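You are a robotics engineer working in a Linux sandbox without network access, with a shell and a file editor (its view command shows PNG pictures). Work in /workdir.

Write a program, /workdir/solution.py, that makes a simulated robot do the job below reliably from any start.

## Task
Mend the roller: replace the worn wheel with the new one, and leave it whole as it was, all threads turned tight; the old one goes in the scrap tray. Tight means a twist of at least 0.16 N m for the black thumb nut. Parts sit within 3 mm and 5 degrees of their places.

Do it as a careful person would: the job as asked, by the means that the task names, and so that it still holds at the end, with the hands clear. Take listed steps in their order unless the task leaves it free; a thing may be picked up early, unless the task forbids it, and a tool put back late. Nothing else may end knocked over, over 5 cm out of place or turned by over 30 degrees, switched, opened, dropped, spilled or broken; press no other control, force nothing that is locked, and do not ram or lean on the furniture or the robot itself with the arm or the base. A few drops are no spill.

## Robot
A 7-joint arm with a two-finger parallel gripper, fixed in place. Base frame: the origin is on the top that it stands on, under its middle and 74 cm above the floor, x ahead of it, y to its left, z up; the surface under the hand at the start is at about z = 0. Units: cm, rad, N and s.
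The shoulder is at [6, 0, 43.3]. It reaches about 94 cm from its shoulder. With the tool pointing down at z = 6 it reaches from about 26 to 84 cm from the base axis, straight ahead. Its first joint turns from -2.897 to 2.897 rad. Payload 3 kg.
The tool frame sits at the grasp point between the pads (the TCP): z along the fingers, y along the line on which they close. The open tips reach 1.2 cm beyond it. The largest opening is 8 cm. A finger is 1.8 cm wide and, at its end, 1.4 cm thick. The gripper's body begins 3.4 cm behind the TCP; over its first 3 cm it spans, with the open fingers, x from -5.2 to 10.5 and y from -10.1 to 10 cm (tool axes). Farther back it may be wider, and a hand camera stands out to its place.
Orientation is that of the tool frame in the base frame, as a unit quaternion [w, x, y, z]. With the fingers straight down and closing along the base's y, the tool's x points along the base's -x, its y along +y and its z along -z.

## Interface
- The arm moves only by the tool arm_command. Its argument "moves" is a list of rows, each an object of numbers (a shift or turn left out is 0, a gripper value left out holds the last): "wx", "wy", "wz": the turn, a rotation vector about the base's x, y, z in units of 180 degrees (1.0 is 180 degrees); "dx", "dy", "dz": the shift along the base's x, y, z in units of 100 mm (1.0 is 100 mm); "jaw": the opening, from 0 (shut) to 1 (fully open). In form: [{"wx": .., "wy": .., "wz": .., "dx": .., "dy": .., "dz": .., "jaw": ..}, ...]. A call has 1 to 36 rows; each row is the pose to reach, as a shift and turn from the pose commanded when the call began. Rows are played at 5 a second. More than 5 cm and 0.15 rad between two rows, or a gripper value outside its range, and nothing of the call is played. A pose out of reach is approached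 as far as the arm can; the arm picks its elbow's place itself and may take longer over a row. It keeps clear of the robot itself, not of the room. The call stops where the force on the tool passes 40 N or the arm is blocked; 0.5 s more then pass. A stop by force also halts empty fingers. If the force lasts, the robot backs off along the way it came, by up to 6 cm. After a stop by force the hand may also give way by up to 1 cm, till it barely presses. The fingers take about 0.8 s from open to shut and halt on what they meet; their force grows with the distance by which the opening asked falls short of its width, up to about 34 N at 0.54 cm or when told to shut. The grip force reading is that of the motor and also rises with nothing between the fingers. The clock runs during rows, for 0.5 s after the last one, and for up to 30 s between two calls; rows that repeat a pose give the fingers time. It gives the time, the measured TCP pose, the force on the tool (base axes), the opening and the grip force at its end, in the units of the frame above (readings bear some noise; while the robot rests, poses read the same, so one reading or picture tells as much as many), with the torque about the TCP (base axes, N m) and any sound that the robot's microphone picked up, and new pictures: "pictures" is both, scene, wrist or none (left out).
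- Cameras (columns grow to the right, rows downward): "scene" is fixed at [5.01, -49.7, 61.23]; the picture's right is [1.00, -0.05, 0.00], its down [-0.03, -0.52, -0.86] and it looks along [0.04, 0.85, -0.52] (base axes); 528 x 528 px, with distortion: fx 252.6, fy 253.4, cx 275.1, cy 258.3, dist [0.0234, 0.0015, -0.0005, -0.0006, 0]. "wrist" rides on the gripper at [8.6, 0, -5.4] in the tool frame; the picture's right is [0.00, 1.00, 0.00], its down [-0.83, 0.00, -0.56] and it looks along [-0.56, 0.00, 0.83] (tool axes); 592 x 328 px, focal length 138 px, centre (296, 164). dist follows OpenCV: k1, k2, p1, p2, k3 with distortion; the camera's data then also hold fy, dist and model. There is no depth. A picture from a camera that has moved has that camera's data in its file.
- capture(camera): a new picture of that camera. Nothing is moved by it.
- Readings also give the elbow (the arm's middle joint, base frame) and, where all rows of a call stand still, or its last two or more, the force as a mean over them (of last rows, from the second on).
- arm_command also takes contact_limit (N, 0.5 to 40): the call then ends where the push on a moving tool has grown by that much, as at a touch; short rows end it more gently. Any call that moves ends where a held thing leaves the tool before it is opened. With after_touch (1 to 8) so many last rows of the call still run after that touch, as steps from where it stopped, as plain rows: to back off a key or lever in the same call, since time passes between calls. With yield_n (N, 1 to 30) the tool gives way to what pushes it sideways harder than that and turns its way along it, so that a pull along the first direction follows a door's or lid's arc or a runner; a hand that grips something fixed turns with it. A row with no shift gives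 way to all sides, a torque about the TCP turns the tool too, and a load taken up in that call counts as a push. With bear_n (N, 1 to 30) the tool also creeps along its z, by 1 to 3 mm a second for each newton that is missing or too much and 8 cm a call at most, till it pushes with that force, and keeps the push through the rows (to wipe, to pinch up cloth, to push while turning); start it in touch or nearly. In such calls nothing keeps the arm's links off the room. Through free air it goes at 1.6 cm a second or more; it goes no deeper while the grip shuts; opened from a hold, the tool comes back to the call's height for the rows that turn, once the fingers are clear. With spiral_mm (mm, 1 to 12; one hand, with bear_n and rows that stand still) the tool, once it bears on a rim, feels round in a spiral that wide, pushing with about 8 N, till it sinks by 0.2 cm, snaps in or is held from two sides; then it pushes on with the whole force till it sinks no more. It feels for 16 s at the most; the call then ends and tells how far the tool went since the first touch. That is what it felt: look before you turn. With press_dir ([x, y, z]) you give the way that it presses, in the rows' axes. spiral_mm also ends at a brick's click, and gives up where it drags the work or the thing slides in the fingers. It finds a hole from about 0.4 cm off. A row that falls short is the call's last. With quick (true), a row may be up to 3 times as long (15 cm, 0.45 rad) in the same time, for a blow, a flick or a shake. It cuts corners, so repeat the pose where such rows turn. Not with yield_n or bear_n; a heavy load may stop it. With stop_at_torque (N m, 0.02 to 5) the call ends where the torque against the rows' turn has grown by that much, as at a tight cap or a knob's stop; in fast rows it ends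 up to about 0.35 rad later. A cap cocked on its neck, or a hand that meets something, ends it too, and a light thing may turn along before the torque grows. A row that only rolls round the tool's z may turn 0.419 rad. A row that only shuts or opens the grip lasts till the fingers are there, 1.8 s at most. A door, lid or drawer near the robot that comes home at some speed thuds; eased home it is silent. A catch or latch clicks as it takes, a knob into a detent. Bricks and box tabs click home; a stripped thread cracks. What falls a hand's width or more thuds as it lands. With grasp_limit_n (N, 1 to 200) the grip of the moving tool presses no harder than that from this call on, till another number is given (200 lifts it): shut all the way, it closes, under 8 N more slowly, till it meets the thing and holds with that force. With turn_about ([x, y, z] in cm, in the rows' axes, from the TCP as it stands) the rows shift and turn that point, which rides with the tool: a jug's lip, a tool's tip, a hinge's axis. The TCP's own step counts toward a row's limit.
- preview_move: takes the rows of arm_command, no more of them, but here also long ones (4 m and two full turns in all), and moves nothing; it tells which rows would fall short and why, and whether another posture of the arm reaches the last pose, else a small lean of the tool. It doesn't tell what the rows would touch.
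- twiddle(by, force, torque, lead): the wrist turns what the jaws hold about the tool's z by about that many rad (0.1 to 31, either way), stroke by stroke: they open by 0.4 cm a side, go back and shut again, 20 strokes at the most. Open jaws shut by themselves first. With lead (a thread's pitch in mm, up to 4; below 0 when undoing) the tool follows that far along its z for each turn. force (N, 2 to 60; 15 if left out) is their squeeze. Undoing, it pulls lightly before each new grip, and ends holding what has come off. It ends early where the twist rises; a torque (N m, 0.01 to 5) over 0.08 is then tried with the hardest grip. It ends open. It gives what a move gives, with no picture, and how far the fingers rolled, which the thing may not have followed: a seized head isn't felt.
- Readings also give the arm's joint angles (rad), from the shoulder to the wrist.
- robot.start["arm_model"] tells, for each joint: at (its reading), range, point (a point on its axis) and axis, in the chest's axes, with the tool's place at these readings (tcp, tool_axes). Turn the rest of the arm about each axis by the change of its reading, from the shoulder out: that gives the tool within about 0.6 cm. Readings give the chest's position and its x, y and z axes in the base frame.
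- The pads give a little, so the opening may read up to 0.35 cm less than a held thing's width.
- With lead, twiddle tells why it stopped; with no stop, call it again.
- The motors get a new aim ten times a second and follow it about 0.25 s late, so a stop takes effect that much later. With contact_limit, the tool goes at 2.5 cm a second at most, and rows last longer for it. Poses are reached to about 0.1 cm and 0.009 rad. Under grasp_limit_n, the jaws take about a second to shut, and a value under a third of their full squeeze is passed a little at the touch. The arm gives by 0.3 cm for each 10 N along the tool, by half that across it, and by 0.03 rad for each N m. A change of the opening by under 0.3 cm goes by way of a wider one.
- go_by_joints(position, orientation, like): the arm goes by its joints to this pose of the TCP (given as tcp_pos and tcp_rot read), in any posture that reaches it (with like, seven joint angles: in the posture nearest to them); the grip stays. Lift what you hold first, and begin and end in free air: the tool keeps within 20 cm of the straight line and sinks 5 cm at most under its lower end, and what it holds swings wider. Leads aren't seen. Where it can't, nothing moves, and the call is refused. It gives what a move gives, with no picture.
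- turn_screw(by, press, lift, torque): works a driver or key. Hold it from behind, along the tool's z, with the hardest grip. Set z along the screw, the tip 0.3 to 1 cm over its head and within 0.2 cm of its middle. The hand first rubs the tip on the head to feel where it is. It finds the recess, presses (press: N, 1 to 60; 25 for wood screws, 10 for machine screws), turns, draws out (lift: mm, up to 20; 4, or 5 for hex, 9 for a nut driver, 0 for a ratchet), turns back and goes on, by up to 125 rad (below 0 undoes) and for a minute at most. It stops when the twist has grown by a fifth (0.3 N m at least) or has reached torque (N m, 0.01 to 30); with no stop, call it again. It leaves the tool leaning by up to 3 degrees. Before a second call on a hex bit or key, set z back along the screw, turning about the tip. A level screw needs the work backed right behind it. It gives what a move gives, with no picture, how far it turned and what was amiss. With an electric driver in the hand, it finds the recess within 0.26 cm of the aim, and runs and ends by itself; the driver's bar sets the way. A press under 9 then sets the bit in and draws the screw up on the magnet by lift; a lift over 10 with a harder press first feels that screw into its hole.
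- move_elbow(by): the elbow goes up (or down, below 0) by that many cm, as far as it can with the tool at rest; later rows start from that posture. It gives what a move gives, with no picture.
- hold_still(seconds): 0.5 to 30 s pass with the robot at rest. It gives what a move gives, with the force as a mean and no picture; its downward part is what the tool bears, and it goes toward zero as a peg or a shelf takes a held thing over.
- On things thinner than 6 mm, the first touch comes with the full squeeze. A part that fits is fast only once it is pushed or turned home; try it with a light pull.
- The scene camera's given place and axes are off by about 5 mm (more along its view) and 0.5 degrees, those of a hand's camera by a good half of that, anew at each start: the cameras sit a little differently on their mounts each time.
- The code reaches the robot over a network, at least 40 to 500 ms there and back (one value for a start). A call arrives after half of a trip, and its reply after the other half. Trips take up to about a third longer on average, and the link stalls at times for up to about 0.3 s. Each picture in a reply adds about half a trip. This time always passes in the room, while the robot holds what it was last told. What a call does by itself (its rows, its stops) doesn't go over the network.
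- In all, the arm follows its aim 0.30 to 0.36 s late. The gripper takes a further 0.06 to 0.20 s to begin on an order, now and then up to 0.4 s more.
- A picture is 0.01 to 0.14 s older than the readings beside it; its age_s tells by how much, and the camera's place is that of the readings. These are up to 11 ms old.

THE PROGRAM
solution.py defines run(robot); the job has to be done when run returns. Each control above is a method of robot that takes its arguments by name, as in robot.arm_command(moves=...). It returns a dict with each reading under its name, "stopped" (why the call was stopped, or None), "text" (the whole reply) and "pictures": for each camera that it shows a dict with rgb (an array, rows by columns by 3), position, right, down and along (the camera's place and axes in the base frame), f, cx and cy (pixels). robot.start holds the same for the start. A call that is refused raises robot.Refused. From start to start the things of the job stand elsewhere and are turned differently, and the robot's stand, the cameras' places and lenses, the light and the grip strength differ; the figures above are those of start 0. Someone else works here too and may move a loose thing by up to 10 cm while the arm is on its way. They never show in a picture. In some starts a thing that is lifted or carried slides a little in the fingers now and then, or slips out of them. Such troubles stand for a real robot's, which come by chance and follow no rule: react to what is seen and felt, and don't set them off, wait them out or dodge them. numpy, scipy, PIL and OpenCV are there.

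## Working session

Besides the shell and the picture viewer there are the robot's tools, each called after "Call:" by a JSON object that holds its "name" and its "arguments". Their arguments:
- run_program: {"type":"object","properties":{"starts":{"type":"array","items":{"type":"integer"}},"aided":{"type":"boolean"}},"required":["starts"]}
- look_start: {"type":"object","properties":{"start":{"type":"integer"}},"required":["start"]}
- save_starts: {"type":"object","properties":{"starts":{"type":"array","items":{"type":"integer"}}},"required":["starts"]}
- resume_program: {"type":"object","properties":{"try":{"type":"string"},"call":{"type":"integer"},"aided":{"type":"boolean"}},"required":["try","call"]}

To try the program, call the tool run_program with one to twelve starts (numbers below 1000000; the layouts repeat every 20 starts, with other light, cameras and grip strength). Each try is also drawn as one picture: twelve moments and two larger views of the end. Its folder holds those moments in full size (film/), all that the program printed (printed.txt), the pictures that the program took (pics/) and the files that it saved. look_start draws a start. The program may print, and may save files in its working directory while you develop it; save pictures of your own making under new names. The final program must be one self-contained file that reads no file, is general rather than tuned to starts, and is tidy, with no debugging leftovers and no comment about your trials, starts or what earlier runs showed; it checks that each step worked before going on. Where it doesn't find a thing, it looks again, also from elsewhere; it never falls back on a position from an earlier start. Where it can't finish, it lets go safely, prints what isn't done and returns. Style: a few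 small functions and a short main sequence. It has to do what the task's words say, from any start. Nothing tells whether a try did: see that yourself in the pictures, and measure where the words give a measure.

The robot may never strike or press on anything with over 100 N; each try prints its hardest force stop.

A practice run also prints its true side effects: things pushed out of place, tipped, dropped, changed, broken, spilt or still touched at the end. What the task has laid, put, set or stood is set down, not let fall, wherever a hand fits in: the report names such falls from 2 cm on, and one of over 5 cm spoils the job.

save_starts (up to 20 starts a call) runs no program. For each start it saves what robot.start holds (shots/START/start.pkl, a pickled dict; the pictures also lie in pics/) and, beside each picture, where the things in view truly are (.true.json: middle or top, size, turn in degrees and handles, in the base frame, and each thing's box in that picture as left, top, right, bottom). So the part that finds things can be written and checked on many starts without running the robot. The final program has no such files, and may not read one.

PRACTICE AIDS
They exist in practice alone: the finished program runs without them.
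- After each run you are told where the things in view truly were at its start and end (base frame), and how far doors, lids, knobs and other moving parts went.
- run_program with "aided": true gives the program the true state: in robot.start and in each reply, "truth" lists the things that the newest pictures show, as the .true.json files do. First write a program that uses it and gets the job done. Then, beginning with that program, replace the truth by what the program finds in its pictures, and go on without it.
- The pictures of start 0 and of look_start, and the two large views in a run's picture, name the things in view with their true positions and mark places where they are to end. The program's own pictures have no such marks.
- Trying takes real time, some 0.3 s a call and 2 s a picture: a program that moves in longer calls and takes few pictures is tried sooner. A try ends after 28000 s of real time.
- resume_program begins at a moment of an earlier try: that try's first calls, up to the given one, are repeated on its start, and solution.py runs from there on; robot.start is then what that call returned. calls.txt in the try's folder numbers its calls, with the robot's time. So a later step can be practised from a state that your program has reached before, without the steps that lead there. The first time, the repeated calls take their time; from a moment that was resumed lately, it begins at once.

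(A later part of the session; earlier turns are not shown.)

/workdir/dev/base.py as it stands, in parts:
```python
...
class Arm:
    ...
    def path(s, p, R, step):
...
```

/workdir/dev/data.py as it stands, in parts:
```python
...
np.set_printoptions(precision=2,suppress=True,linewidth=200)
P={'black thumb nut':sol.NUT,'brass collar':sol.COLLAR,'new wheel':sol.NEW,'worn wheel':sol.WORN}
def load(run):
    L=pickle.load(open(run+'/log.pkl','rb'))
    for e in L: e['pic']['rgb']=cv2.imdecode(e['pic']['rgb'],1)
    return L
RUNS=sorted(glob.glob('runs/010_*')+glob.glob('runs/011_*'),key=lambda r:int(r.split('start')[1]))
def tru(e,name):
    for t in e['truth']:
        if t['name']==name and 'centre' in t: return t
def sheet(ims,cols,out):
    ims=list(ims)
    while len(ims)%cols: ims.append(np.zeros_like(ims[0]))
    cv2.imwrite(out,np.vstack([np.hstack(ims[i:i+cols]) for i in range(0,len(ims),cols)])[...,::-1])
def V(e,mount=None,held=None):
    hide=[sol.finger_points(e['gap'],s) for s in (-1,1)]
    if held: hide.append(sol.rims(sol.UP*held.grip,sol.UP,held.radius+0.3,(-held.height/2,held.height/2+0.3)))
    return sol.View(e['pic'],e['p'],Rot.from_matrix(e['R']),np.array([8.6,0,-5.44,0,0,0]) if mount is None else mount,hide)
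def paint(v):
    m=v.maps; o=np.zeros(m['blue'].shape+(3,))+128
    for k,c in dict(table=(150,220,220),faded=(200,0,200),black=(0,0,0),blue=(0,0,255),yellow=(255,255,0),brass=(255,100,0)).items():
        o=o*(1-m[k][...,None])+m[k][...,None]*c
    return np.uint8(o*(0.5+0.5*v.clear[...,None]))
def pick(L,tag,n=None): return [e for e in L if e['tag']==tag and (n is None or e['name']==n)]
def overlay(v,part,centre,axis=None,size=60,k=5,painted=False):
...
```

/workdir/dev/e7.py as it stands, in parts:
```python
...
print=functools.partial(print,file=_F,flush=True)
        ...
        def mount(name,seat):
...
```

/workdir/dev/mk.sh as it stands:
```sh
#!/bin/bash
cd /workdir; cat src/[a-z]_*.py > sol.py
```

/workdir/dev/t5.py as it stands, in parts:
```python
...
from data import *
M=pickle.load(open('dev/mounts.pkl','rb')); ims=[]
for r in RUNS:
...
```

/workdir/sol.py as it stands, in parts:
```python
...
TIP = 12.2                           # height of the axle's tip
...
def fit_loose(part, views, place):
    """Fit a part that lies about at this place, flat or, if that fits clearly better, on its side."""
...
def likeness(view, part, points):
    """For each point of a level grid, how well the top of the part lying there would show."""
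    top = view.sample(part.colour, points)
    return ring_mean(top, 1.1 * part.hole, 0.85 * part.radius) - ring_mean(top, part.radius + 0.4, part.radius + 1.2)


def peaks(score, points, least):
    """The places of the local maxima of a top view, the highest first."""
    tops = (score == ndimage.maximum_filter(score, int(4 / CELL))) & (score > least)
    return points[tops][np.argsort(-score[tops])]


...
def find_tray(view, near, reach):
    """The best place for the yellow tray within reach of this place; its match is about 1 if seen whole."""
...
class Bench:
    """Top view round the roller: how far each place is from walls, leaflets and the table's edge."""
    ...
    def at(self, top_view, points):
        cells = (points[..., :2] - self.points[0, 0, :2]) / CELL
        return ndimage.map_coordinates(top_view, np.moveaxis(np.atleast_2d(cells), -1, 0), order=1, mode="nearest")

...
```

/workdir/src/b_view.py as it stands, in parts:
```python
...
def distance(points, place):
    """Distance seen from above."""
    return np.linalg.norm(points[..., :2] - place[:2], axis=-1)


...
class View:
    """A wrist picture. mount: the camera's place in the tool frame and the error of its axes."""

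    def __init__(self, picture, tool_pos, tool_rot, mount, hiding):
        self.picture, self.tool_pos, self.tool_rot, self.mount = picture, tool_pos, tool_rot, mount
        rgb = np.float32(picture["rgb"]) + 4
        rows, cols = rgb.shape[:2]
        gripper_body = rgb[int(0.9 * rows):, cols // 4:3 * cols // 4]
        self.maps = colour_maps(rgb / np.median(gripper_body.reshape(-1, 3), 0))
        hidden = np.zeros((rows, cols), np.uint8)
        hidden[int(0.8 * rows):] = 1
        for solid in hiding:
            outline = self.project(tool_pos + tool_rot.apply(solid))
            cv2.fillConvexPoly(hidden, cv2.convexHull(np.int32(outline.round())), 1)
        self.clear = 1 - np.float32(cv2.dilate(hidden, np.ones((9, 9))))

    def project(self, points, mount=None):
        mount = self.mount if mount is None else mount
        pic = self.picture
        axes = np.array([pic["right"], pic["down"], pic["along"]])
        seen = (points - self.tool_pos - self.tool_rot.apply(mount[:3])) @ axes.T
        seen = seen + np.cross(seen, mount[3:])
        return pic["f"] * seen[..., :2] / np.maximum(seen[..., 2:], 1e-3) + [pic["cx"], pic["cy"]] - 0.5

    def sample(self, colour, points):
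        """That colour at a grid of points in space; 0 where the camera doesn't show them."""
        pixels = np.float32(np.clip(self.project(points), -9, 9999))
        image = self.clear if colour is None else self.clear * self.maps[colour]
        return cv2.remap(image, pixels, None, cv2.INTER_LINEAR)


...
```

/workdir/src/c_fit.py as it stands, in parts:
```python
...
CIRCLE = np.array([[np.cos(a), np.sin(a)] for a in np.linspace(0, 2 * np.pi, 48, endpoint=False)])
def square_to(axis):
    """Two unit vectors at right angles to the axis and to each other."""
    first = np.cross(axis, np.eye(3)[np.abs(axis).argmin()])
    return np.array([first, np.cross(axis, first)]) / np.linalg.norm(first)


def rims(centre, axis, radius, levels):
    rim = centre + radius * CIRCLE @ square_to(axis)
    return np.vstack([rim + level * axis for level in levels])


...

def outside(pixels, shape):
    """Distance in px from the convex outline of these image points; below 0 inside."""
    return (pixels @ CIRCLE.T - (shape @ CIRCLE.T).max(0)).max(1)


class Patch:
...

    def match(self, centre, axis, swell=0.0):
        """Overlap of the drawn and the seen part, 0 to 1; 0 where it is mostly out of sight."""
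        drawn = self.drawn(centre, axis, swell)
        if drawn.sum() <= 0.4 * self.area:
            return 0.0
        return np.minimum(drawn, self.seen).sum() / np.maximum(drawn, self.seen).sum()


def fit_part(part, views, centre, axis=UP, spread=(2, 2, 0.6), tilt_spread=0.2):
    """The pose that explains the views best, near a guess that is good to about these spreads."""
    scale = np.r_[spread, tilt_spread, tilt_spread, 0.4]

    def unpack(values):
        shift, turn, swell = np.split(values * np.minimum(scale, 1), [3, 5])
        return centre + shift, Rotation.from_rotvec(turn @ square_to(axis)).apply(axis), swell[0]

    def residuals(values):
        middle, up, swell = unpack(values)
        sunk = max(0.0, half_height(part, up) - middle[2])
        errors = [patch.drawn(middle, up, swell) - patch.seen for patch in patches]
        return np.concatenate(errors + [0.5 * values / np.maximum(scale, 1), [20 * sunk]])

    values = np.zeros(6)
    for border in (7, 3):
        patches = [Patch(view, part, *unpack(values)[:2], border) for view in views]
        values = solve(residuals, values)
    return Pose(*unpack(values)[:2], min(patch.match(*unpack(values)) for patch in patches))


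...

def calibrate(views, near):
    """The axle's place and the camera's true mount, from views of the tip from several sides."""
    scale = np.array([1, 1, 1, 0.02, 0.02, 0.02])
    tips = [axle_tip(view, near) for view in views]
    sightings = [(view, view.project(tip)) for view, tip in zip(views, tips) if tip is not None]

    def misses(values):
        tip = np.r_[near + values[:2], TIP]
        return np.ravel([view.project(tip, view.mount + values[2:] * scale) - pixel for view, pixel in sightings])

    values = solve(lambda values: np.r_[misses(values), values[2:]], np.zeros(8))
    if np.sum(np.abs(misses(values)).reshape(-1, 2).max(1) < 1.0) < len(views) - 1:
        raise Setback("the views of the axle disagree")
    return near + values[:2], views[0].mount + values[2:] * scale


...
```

View /workdir/v/a.png

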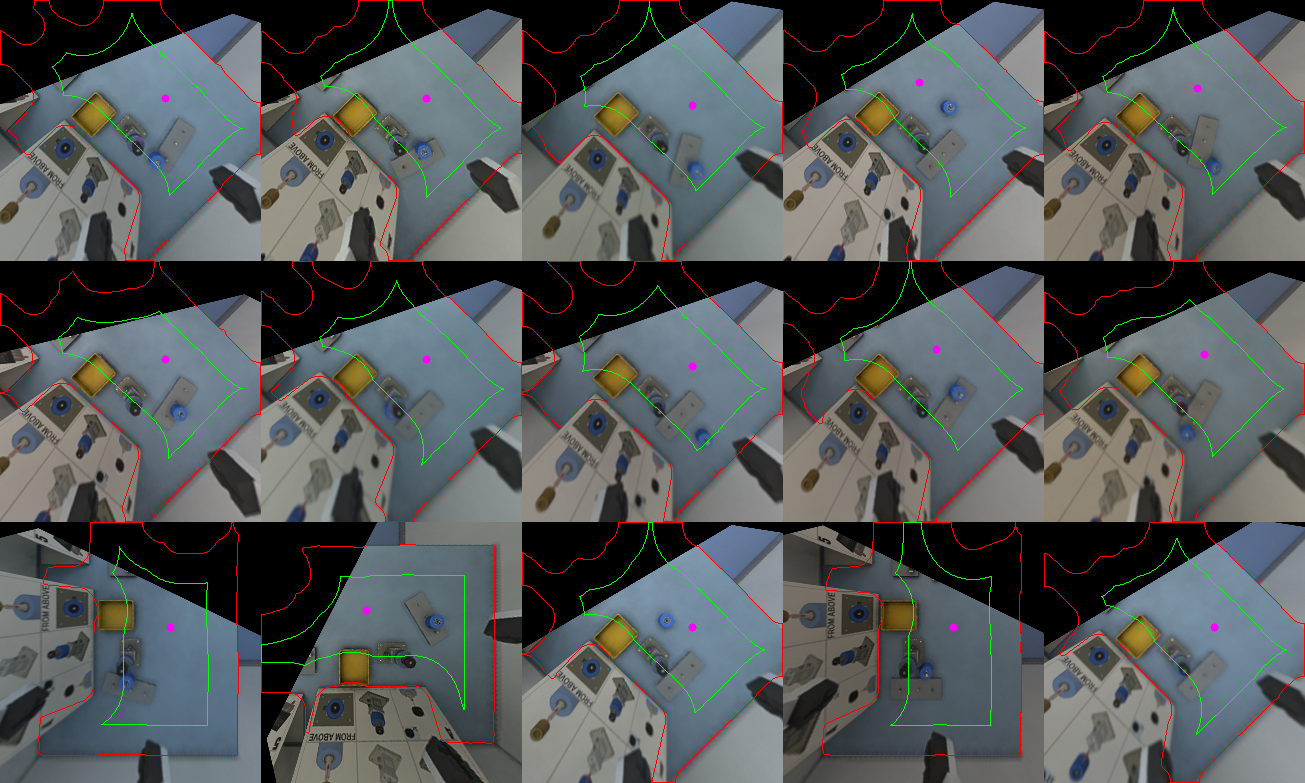

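```bash
cd /workdir && nproc && cat > dev/t6.py <<'E'
import sys,os; os.environ['OMP_NUM_THREADS']=os.environ['OPENBLAS_NUM_THREADS']='1'; sys.path.insert(0,'dev')
from data import *
from multiprocessing import Pool
cv2.setNumThreads(0)
M=pickle.load(open('dev/mounts.pkl','rb'))
def job(r):
    L=load(r); c=np.array(tru(pick(L,'cal')[0],'black thumb nut')['centre'][:2])
    S=pick(L,'survey'); sv=[V(e,M[r]) for e in S+pick(L,'cal')]
    b=sol.Bench(sv,c,sol.find_tray(sv[len(S)-2],S[-2]['p'],20))
    out=[]
    for e in L:
        if e['tag'] not in('survey','far','bare','end','put'): continue
        v=V(e,M[r])
        for n,part in P.items():
            pts=b.points+[0,0,part.height+0.2]
            sc=sol.likeness(v,part,pts)*(b.room>1)*(sol.distance(pts,e['p'])<32)
            t=tru(e,n); hit=False
            for g in sol.peaks(sc,pts,0.15)[:4]:
                p=sol.fit_loose(part,[v],g)
                ok=bool(t) and t['centre'][2]<4 and sol.distance(np.array(t['centre']),g)<2.5
                hit|=ok
                out.append((r,e['tag'],n,ok,float(b.at(sc,g)[0]),p,p.centre-t['centre'] if ok else p.centre-[*c,0],overlay(v,part,p.centre,p.axis,50,2),t['tilt'] if ok else 0))
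            if t and t['centre'][2]<4 and not hit and sol.distance(np.array(t['centre']),e['p'])<30: out.append((r,e['tag'],n,None,0,None,np.array(t['centre'])-e['p'],overlay(v,part,t['centre'],None,50,2),0))
    return out
with Pool() as p: O=sum(p.map(job,RUNS),[])
pickle.dump(O,open('/tmp/O.pkl','wb'))
for n in P:
    T=[o for o in O if o[2]==n and o[3]]; F=[o for o in O if o[2]==n and o[3] is False]; Mi=[o for o in O if o[2]==n and o[3] is None]
    q=[0,5,25,50,75,95,100]
    print(n,len(T),len(F),len(Mi))
    if T: print(' true like',np.percentile([o[4] for o in T],q),'match',np.percentile([o[5].match for o in T],q),'err',np.percentile([np.linalg.norm(o[6]) for o in T],q),'tilt',np.percentile([abs(np.degrees(np.arccos(abs(o[5].axis[2])))-o[8]) for o in T],q))
    if F: print(' false like',np.percentile([o[4] for o in F],q),'match',np.percentile([o[5].match for o in F],q))
ims=[]
for n in P:
    for sel in (sorted([o for o in O if o[2]==n and o[3]],key=lambda o:o[5].match),sorted([o for o in O if o[2]==n and o[3] is False],key=lambda o:-o[5].match),[o for o in O if o[2]==n and o[3] is None]):
        row=[]
        for o in sel[:14]:
            im=o[7].copy(); cv2.putText(im,'%s %s'%(o[0].split('start')[1],'%.2f'%o[5].match if o[5] else o[1]),(0,12),0,0.45,(255,255,255),1); row.append(im)
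        ims+=row+[np.zeros((100,100,3),np.uint8)]*(14-len(row))
sheet(ims,14,'v/a.png')
E
time python3 dev/t6.py
```

```text
2
Still running in the background as job /tmp/bash_jobs.1000/c8764fa42d42 (pid 2486).
```

View /workdir/v/a.png

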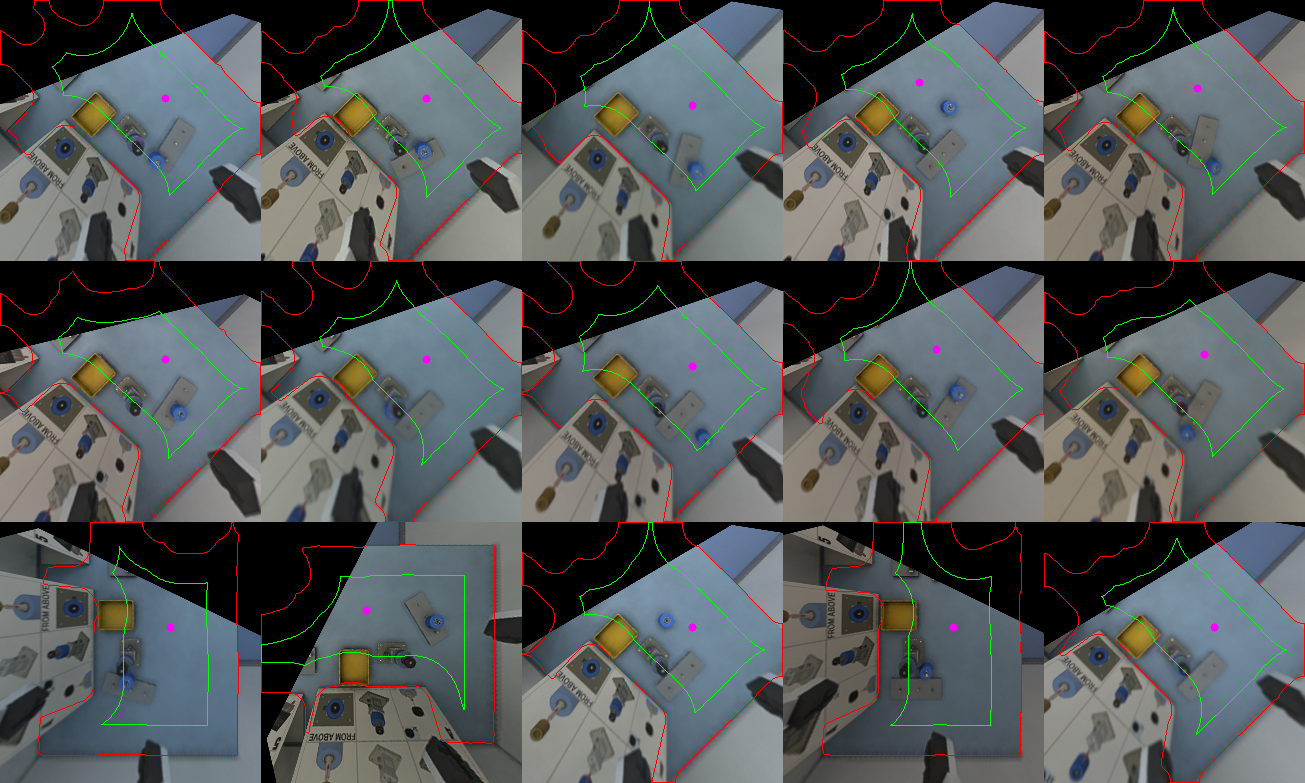

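```bash
cd /workdir && python3 - <<'E'
import pickle
s=pickle.load(open('shots/0/start.pkl','rb'))
print(s.keys()); print(s['arm_model'])
E
grep -h -o "stopped[^|]*" runs/00*/printed.txt runs/01*/log.txt | sed 's/[0-9.-]\+/#/g' | sort | uniq -c | sort -rn | head -20
grep -h "preview" -A6 runs/00*/printed.txt | head -30; grep -h "do up" runs/011_start3/log.txt | cut -c1-600;  grep -h "spiral" runs/011_start*/log.txt | cut -c1-600 | head -5
```

```text
dict_keys(['stopped', 'text', 'clock', 'tcp_pos', 'tcp_rot', 'wrist_force', 'ft_torque', 'finger_gap', 'grip_force', 'joint angles', 'elbow', 'chest position', 'chest axes', 'pictures', 'arm_model'])
{'at': [0.46845, -0.06615, 0.04311, 2.50926, 0.00436, 0.69848, 0.50841], 'range': [[-2.86234, 2.86234], [-1.72788, 1.72788], [-2.86234, 2.86234], [0.10472, 3.03687], [-2.86234, 2.86234], [-0.57596, 3.12414], [-3.64774, 2.07694]], 'point': [[6.0, 0.0, 0.0], [6.0, 0.0, 0.0], [4.14, -0.94, 31.53], [11.31, 3.09, 32.08], [38.39, 18.21, 7.98], [38.39, 18.21, 7.98], [46.08, 22.49, -2.73]], 'axis': [[0.0, 0.0, 1.0], [-0.4515, 0.8922, 0.0], [-0.059, -0.0298, 0.9978], [-0.4895, 0.872, -0.0028], [0.5618, 0.3128, -0.7658], [-0.4865, 0.8737, 0.0], [0.0, 0.0, -1.0]], 'slides': [False, False, False, False, False, False, False], 'tcp': [46.08, 22.49, -12.73], 'tool_axes': [[-1.0, 0.0003, 0.0], [0.0003, 1.0, 0.0], [0.0, 0.0, -1.0]]}
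     45 stopped in row #: it sank and bears again, or is held from two sides; the commanded pose is now the measured one
     30 stopped in row #: the force on the tool changed by as much as was asked; the commanded pose now lies on the row's line, as far along as the tool got
     14 stopped: the twist at the wrist rose to the torque asked for
     13 stopped: it has come off its thread and is still held
      5 stopped: the jaws are shut, and hold nothing
      3 stopped in row #: the held thing left the tool; the commanded pose is now the measured one
      1 stopped', 'text', 'clock', 'tcp_pos', 'tcp_rot', 'wrist_force', 'mean force', 'ft_torque', 'finger_gap', 'grip_force', 'joint angles', 'elbow', 'chest position', 'chest axes', 'fingers rolled', 'strokes', 'truth', 'pictures']
## do up 502.3 [53.6, 28.42, 12.64] err [0. 0. 0.] [0. 0. 0.] F [-0.01, 0.06, -0.31] T [0.02, -0.03, -0.02] gap 4.27 0.0 fingers rolled: 18.151 | strokes: 7
## do up 568.7 [53.58, 28.38, 12.27] err [0. 0. 0.] [0. 0. 0.] F [-0.16, 0.22, -0.13] T [0.01, -0.01, -0.01] gap 4.4 0.0 fingers rolled: 15.708 | strokes: 6
## do up 605.2 [53.57, 28.4, 12.1] err [0. 0. 0.] [0. 0. 0.] F [-0.18, 0.09, -0.08] T [0.02, -0.02, -0.02] gap 4.4 0.1 fingers rolled: 3.526 | strokes: 4 | stopped: the twist at the wrist rose to the torque asked for
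## spiral 339.1 [53.56, 21.31, 9.28] err [0. 0. 0.] [0. 0. 0.] F [-0.79, 0.47, 2.69] T [0.01, -0.04, 0.01] gap 5.12 21.8 the tool went since the first touch: [-0.09, 0.06, -3.81] | stopped in row 3: it sank and bears again, or is held from two sides; the commanded pose is now the measured one
## spiral 372.1 [53.65, 21.39, 10.88] err [0. 0. 0.] [0. 0. 0.] F [-1.75, 0.27, 6.32] T [0.0, -0.01, 0.02] gap 2.16 21.6 the tool went since the first touch: [0.0, 0.08, -0.06] | stopped in row 3: it sank and bears again, or is held from two sides; the commanded pose is now the measured one
## spiral 385.0 [52.9, -22.78, 9.35] err [0. 0. 0.] [0. 0. 0.] F [-0.58, 0.44, 4.78] T [-0.02, 0.07, 0.0] gap 5.18 23.5 the tool went since the first touch: [-0.06, 0.02, 0.0] | stopped in row 3: it sank and bears again, or is held from two sides; the commanded pose is now the measured one
## spiral 363.5 [32.75, 52.83, 9.25] err [0. 0. 0.] [0. 0. 0.] F [-0.64, -0.49, 2.33] T [0.03, 0.05, 0.01] gap 5.08 21.8 the tool went since the first touch: [-0.08, -0.01, -3.78] | stopped in row 3: it sank and bears again, or is held from two sides; the commanded pose is now the measured one
## spiral 415.2 [32.68, 52.82, 11.2] err [0. 0. 0.] [0. 0. 0.] F [0.71, -0.04, 6.99] T [0.01, 0.0, -0.01] gap 2.05 22.0 the tool went since the first touch: [-0.01, 0.07, -0.01] | stopped in row 3: it sank and bears again, or is held from two sides; the commanded pose is now the measured one
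```

```bash
cd /workdir && kill -- -$(cat /tmp/bash_jobs.1000/c8764fa42d42/pid); python3 - <<'E'
s=open('src/c_fit.py').read()
a=s.index('def outside'); b=s.index('    def match')
s=s[:a]+'''def outside(reaches, shape):
    """Distance in px from the convex outline of the shape, below 0 inside.

    reaches: how far each pixel lies along each direction of CIRCLE."""
    return (reaches - np.float32(CIRCLE @ shape.T).max(1, keepdims=True)).max(0)


class Patch:
    """The pixels round a part in one view, to compare with the part drawn at a trial pose."""

    def __init__(self, view, part, centre, axis, border):
        self.view, self.part = view, part
        shape = view.project(rims(centre, axis, part.radius, part.shown))
        size = view.clear.shape[::-1]
        low, high = (np.clip(np.int32(b), 0, size) for b in (shape.min(0) - border, shape.max(0) + border + 1))
        cols, rows = pixels = np.mgrid[low[0]:high[0], low[1]:high[1]].reshape(2, -1)
        keep = (view.clear[rows, cols] > 0) & (outside(CIRCLE @ pixels, shape) < border)
        self.reaches = CIRCLE @ pixels[:, keep]
        self.seen = view.maps[part.colour][rows[keep], cols[keep]]
        self.area = cv2.contourArea(cv2.convexHull(np.float32(shape)))

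    def drawn(self, centre, axis, swell):
        view, part = self.view, self.part
        shape = view.project(rims(centre, axis, part.radius, part.shown))
        cover = 0.5 - 0.5 * np.tanh(outside(self.reaches, shape) - swell)
        if part.hole:
            face = np.sign(axis @ (view.place - centre)) * part.height / 2
            hole = view.project(rims(centre, axis, part.hole, (face,)))
            cover *= 0.5 + 0.5 * np.tanh(outside(self.reaches, hole) + swell)
        return cover

'''.replace("np.float32(CIRCLE @ shape.T)","(CIRCLE @ shape.T)")+s[b:]
s=s.replace('''    first = np.cross(axis, np.eye(3)[np.abs(axis).argmin()])
    return np.array([first, np.cross(axis, first)]) / np.linalg.norm(first)
''','''    return np.linalg.svd(axis[None])[2][1:]
''')
s=s.replace('''    scale = np.r_[spread, tilt_spread, tilt_spread, 0.4]

    def unpack(values):
        shift, turn, swell = np.split(values * np.minimum(scale, 1), [3, 5])
        return centre + shift, Rotation.from_rotvec(turn @ square_to(axis)).apply(axis), swell[0]
''','''    scale, sideways = np.r_[spread, tilt_spread, tilt_spread, 0.4], square_to(axis)

    def unpack(values):
        change = values * np.minimum(scale, 1)
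        up = axis + change[3:5] @ sideways
        return centre + change[:3], up / np.linalg.norm(up), change[5]
''')
s=s.replace('''    def misses(values):
        tip = np.r_[near + values[:2], TIP]
        return np.ravel([view.project(tip, view.mount + values[2:] * scale) - pixel for view, pixel in sightings])
''','''    def misses(values):
        for view in views:
            view.set_mount(mount + values[2:] * scale)
        return np.ravel([view.project(np.r_[near + values[:2], TIP]) - pixel for view, pixel in sightings])
''').replace("def calibrate(views, near):","def calibrate(views, near, mount):").replace("views[0].mount + values","mount + values")
open('src/c_fit.py','w').write(s)
s=open('src/b_view.py').read()
a=s.index('    def project'); b=s.index('    def sample')
s=s[:a]+'''    def set_mount(self, mount):
        """mount: the camera's place in the tool frame, then the turn by which its given axes are off."""
        given = np.array([self.picture[name] for name in ("right", "down", "along")]).T
        self.place = self.tool_pos + self.tool_rot.apply(mount[:3])
        self.axes = given @ Rotation.from_rotvec(mount[3:]).as_matrix()

    def project(self, points):
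        seen, pic = (points - self.place) @ self.axes, self.picture
        return pic["f"] * seen[..., :2] / np.maximum(seen[..., 2:], 1e-3) + [pic["cx"] - 0.5, pic["cy"] - 0.5]

'''+s[b:]
s=s.replace('''"""A wrist picture. mount: the camera's place in the tool frame and the error of its axes."""''','''"""A wrist picture as colour maps; hiding: the solids, in the tool frame, that block the sight."""''')
s=s.replace("self.picture, self.tool_pos, self.tool_rot, self.mount = picture, tool_pos, tool_rot, mount\n","self.picture, self.tool_pos, self.tool_rot = picture, tool_pos, tool_rot\n        self.set_mount(mount)\n")
open('src/b_view.py','w').write(s)
E
bash dev/mk.sh
sed -i "s/if e\['tag'\] not in('survey','far','bare','end','put'): continue/if e['tag'] not in('far','bare') and e is not S[-1] and not (e['tag']=='put' and e['name']=='worn wheel'): continue/; s/\[:4\]:/[:3]:/" dev/t6.py
OMP_NUM_THREADS=1 python3 - <<'E'
import sys; sys.path.insert(0,'dev')
from data import *
import cProfile
M=pickle.load(open('dev/mounts.pkl','rb')); r=RUNS[0]; L=load(r); e=pick(L,'far','new wheel')[0]; v=V(e,M[r])
t=time.time(); print(sol.fit_loose(sol.NEW,[v],np.array(tru(e,'new wheel')['centre'])+.5),time.time()-t)
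E
(timeout 560 python3 dev/t6.py)
```

```text
Pose(centre=array([70.92, 30.63,  2.26]), axis=array([0.  , 0.01, 1.  ]), match=np.float64(0.9186171793511143)) 0.1377711296081543
black thumb nut 74 44 17
 true like [0.2  0.29 0.66 0.8  0.95 0.99 1.  ] match [0.   0.   0.68 0.84 0.88 0.91 0.95] err [0.04 0.06 0.1  0.19 0.46 0.95 1.79] tilt [ 0.36  0.75  1.43  4.03  7.03 11.82 16.5 ]
 false like [0.16 0.18 0.24 0.3  0.5  0.55 0.56] match [0.   0.   0.   0.   0.82 0.86 0.91]
brass collar 65 93 7
 true like [0.39 0.71 0.8  0.85 0.92 0.97 0.99] match [0.   0.68 0.77 0.82 0.86 0.88 0.9 ] err [0.03 0.05 0.1  0.14 0.18 0.33 0.94] tilt [ 0.25  0.91  1.81  4.62  6.75  9.2  11.8 ]
 false like [0.17 0.26 0.33 0.46 0.55 0.66 0.71] match [0.   0.   0.   0.67 0.87 0.96 0.98]
new wheel 65 71 9
 true like [0.5  0.6  0.7  0.79 0.92 0.95 0.97] match [0.   0.72 0.89 0.9  0.92 0.94 0.96] err [0.05 0.06 0.17 0.28 0.44 1.01 2.04] tilt [ 0.01  0.25  0.8   1.44  1.99  8.83 58.09]
 false like [0.16 0.23 0.28 0.3  0.6  0.66 0.76] match [0.   0.   0.86 0.9  0.92 0.97 0.99]
worn wheel 69 42 5
 true like [0.39 0.67 0.92 0.96 0.97 0.99 1.  ] match [0.   0.   0.64 0.7  0.79 0.87 0.93] err [ 0.32  0.87  1.73  2.11  3.67  5.51 11.26] tilt [ 0.    0.04  1.6   3.17  7.17 15.12 30.17]
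 false like [0.15 0.18 0.22 0.29 0.51 0.54 0.56] match [0.   0.   0.   0.   0.76 0.78 0.87]
```

View /workdir/v/a.png

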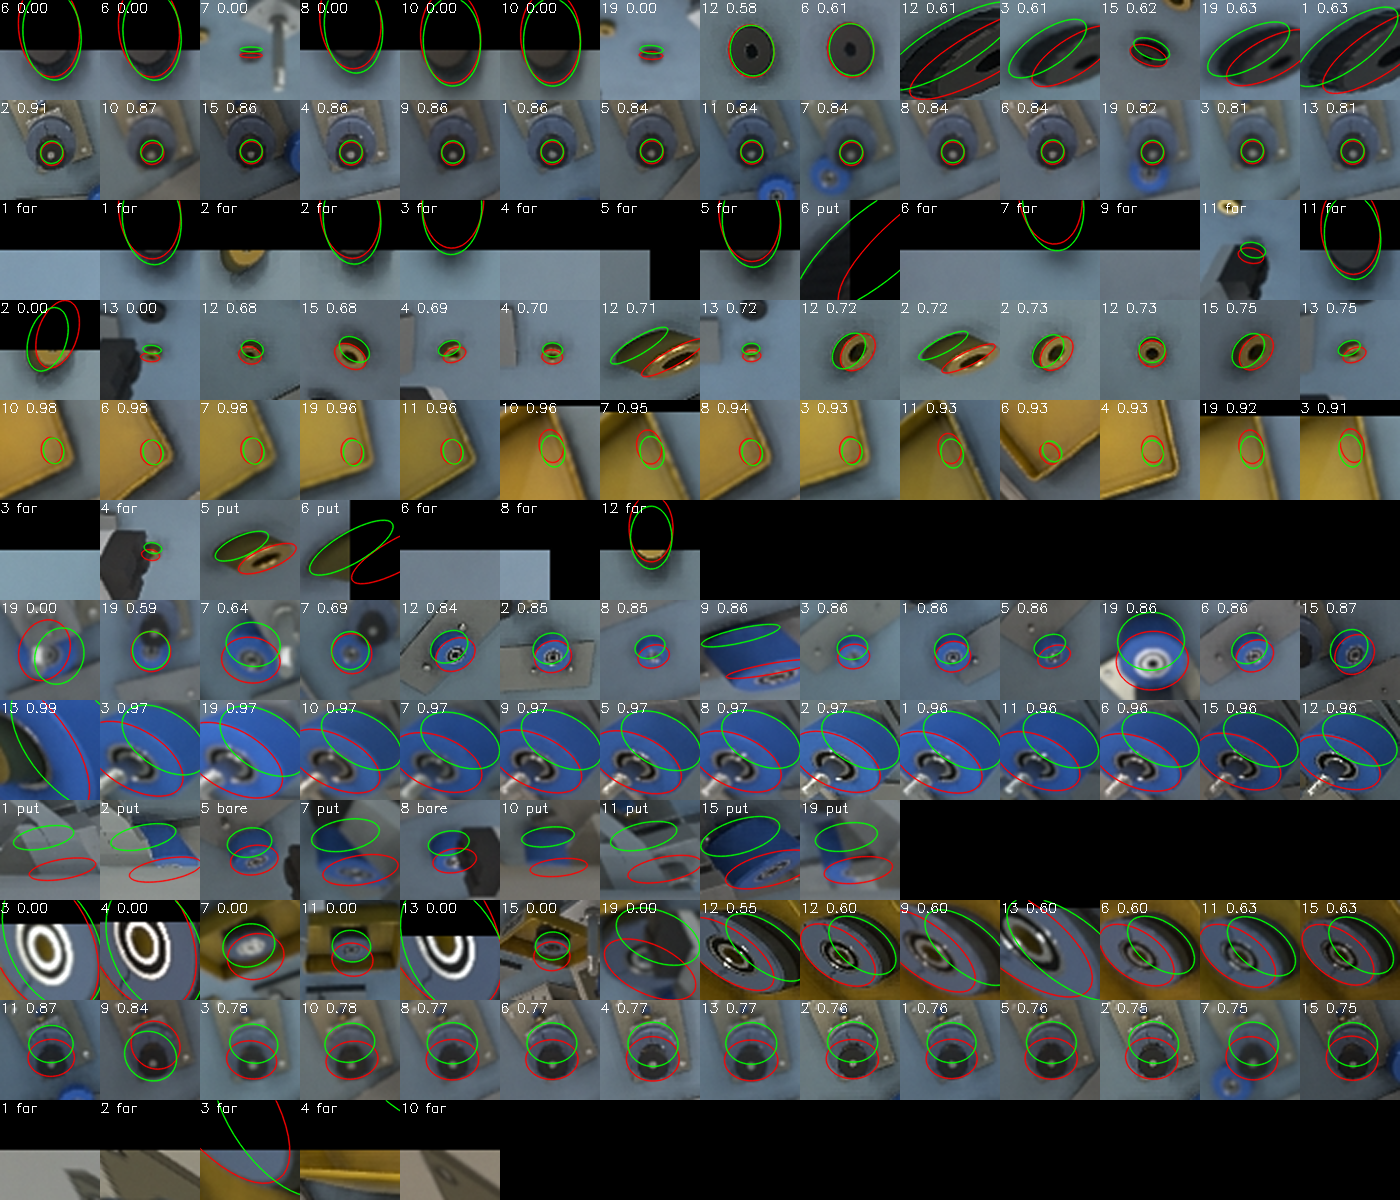

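```bash
cd /workdir && cat > dev/t7.py <<'E'
import sys; sys.path.insert(0,'dev')
from data import *
M=pickle.load(open('dev/mounts.pkl','rb')); ims=[]; ims2=[]
def add(r,e,size=90):
    t=tru(e,'worn wheel')
    if not t: return
    v=V(e,M[r]); u=np.clip(v.project(np.array(t['centre'])),45,[592-45,328-45]); x0,y0=np.int32(u-45)
    for src,l in ((np.uint8(255*(v.picture['rgb']/255)**.7),ims),(paint(v),ims2)):
        l.append(cv2.resize(src[y0:y0+90,x0:x0+90],None,fx=2,fy=2,interpolation=cv2.INTER_CUBIC))
r=RUNS[-1]; L=load(r)
for e in L:
    t=tru(e,'worn wheel')
    if t and t['centre'][2]<3 and len(ims)<8: add(r,e)
for r in RUNS[:8]:
    L=load(r); add(r,pick(L,'put','worn wheel')[0])
for r in RUNS[:8]:
    L=load(r); add(r,pick(L,'end')[0])
o=[]
for i in range(0,len(ims),8): o+=ims[i:i+8]+ims2[i:i+8]
sheet(o,8,'v/a.png')
E
python3 dev/t7.py
```

```text
(no output)
```

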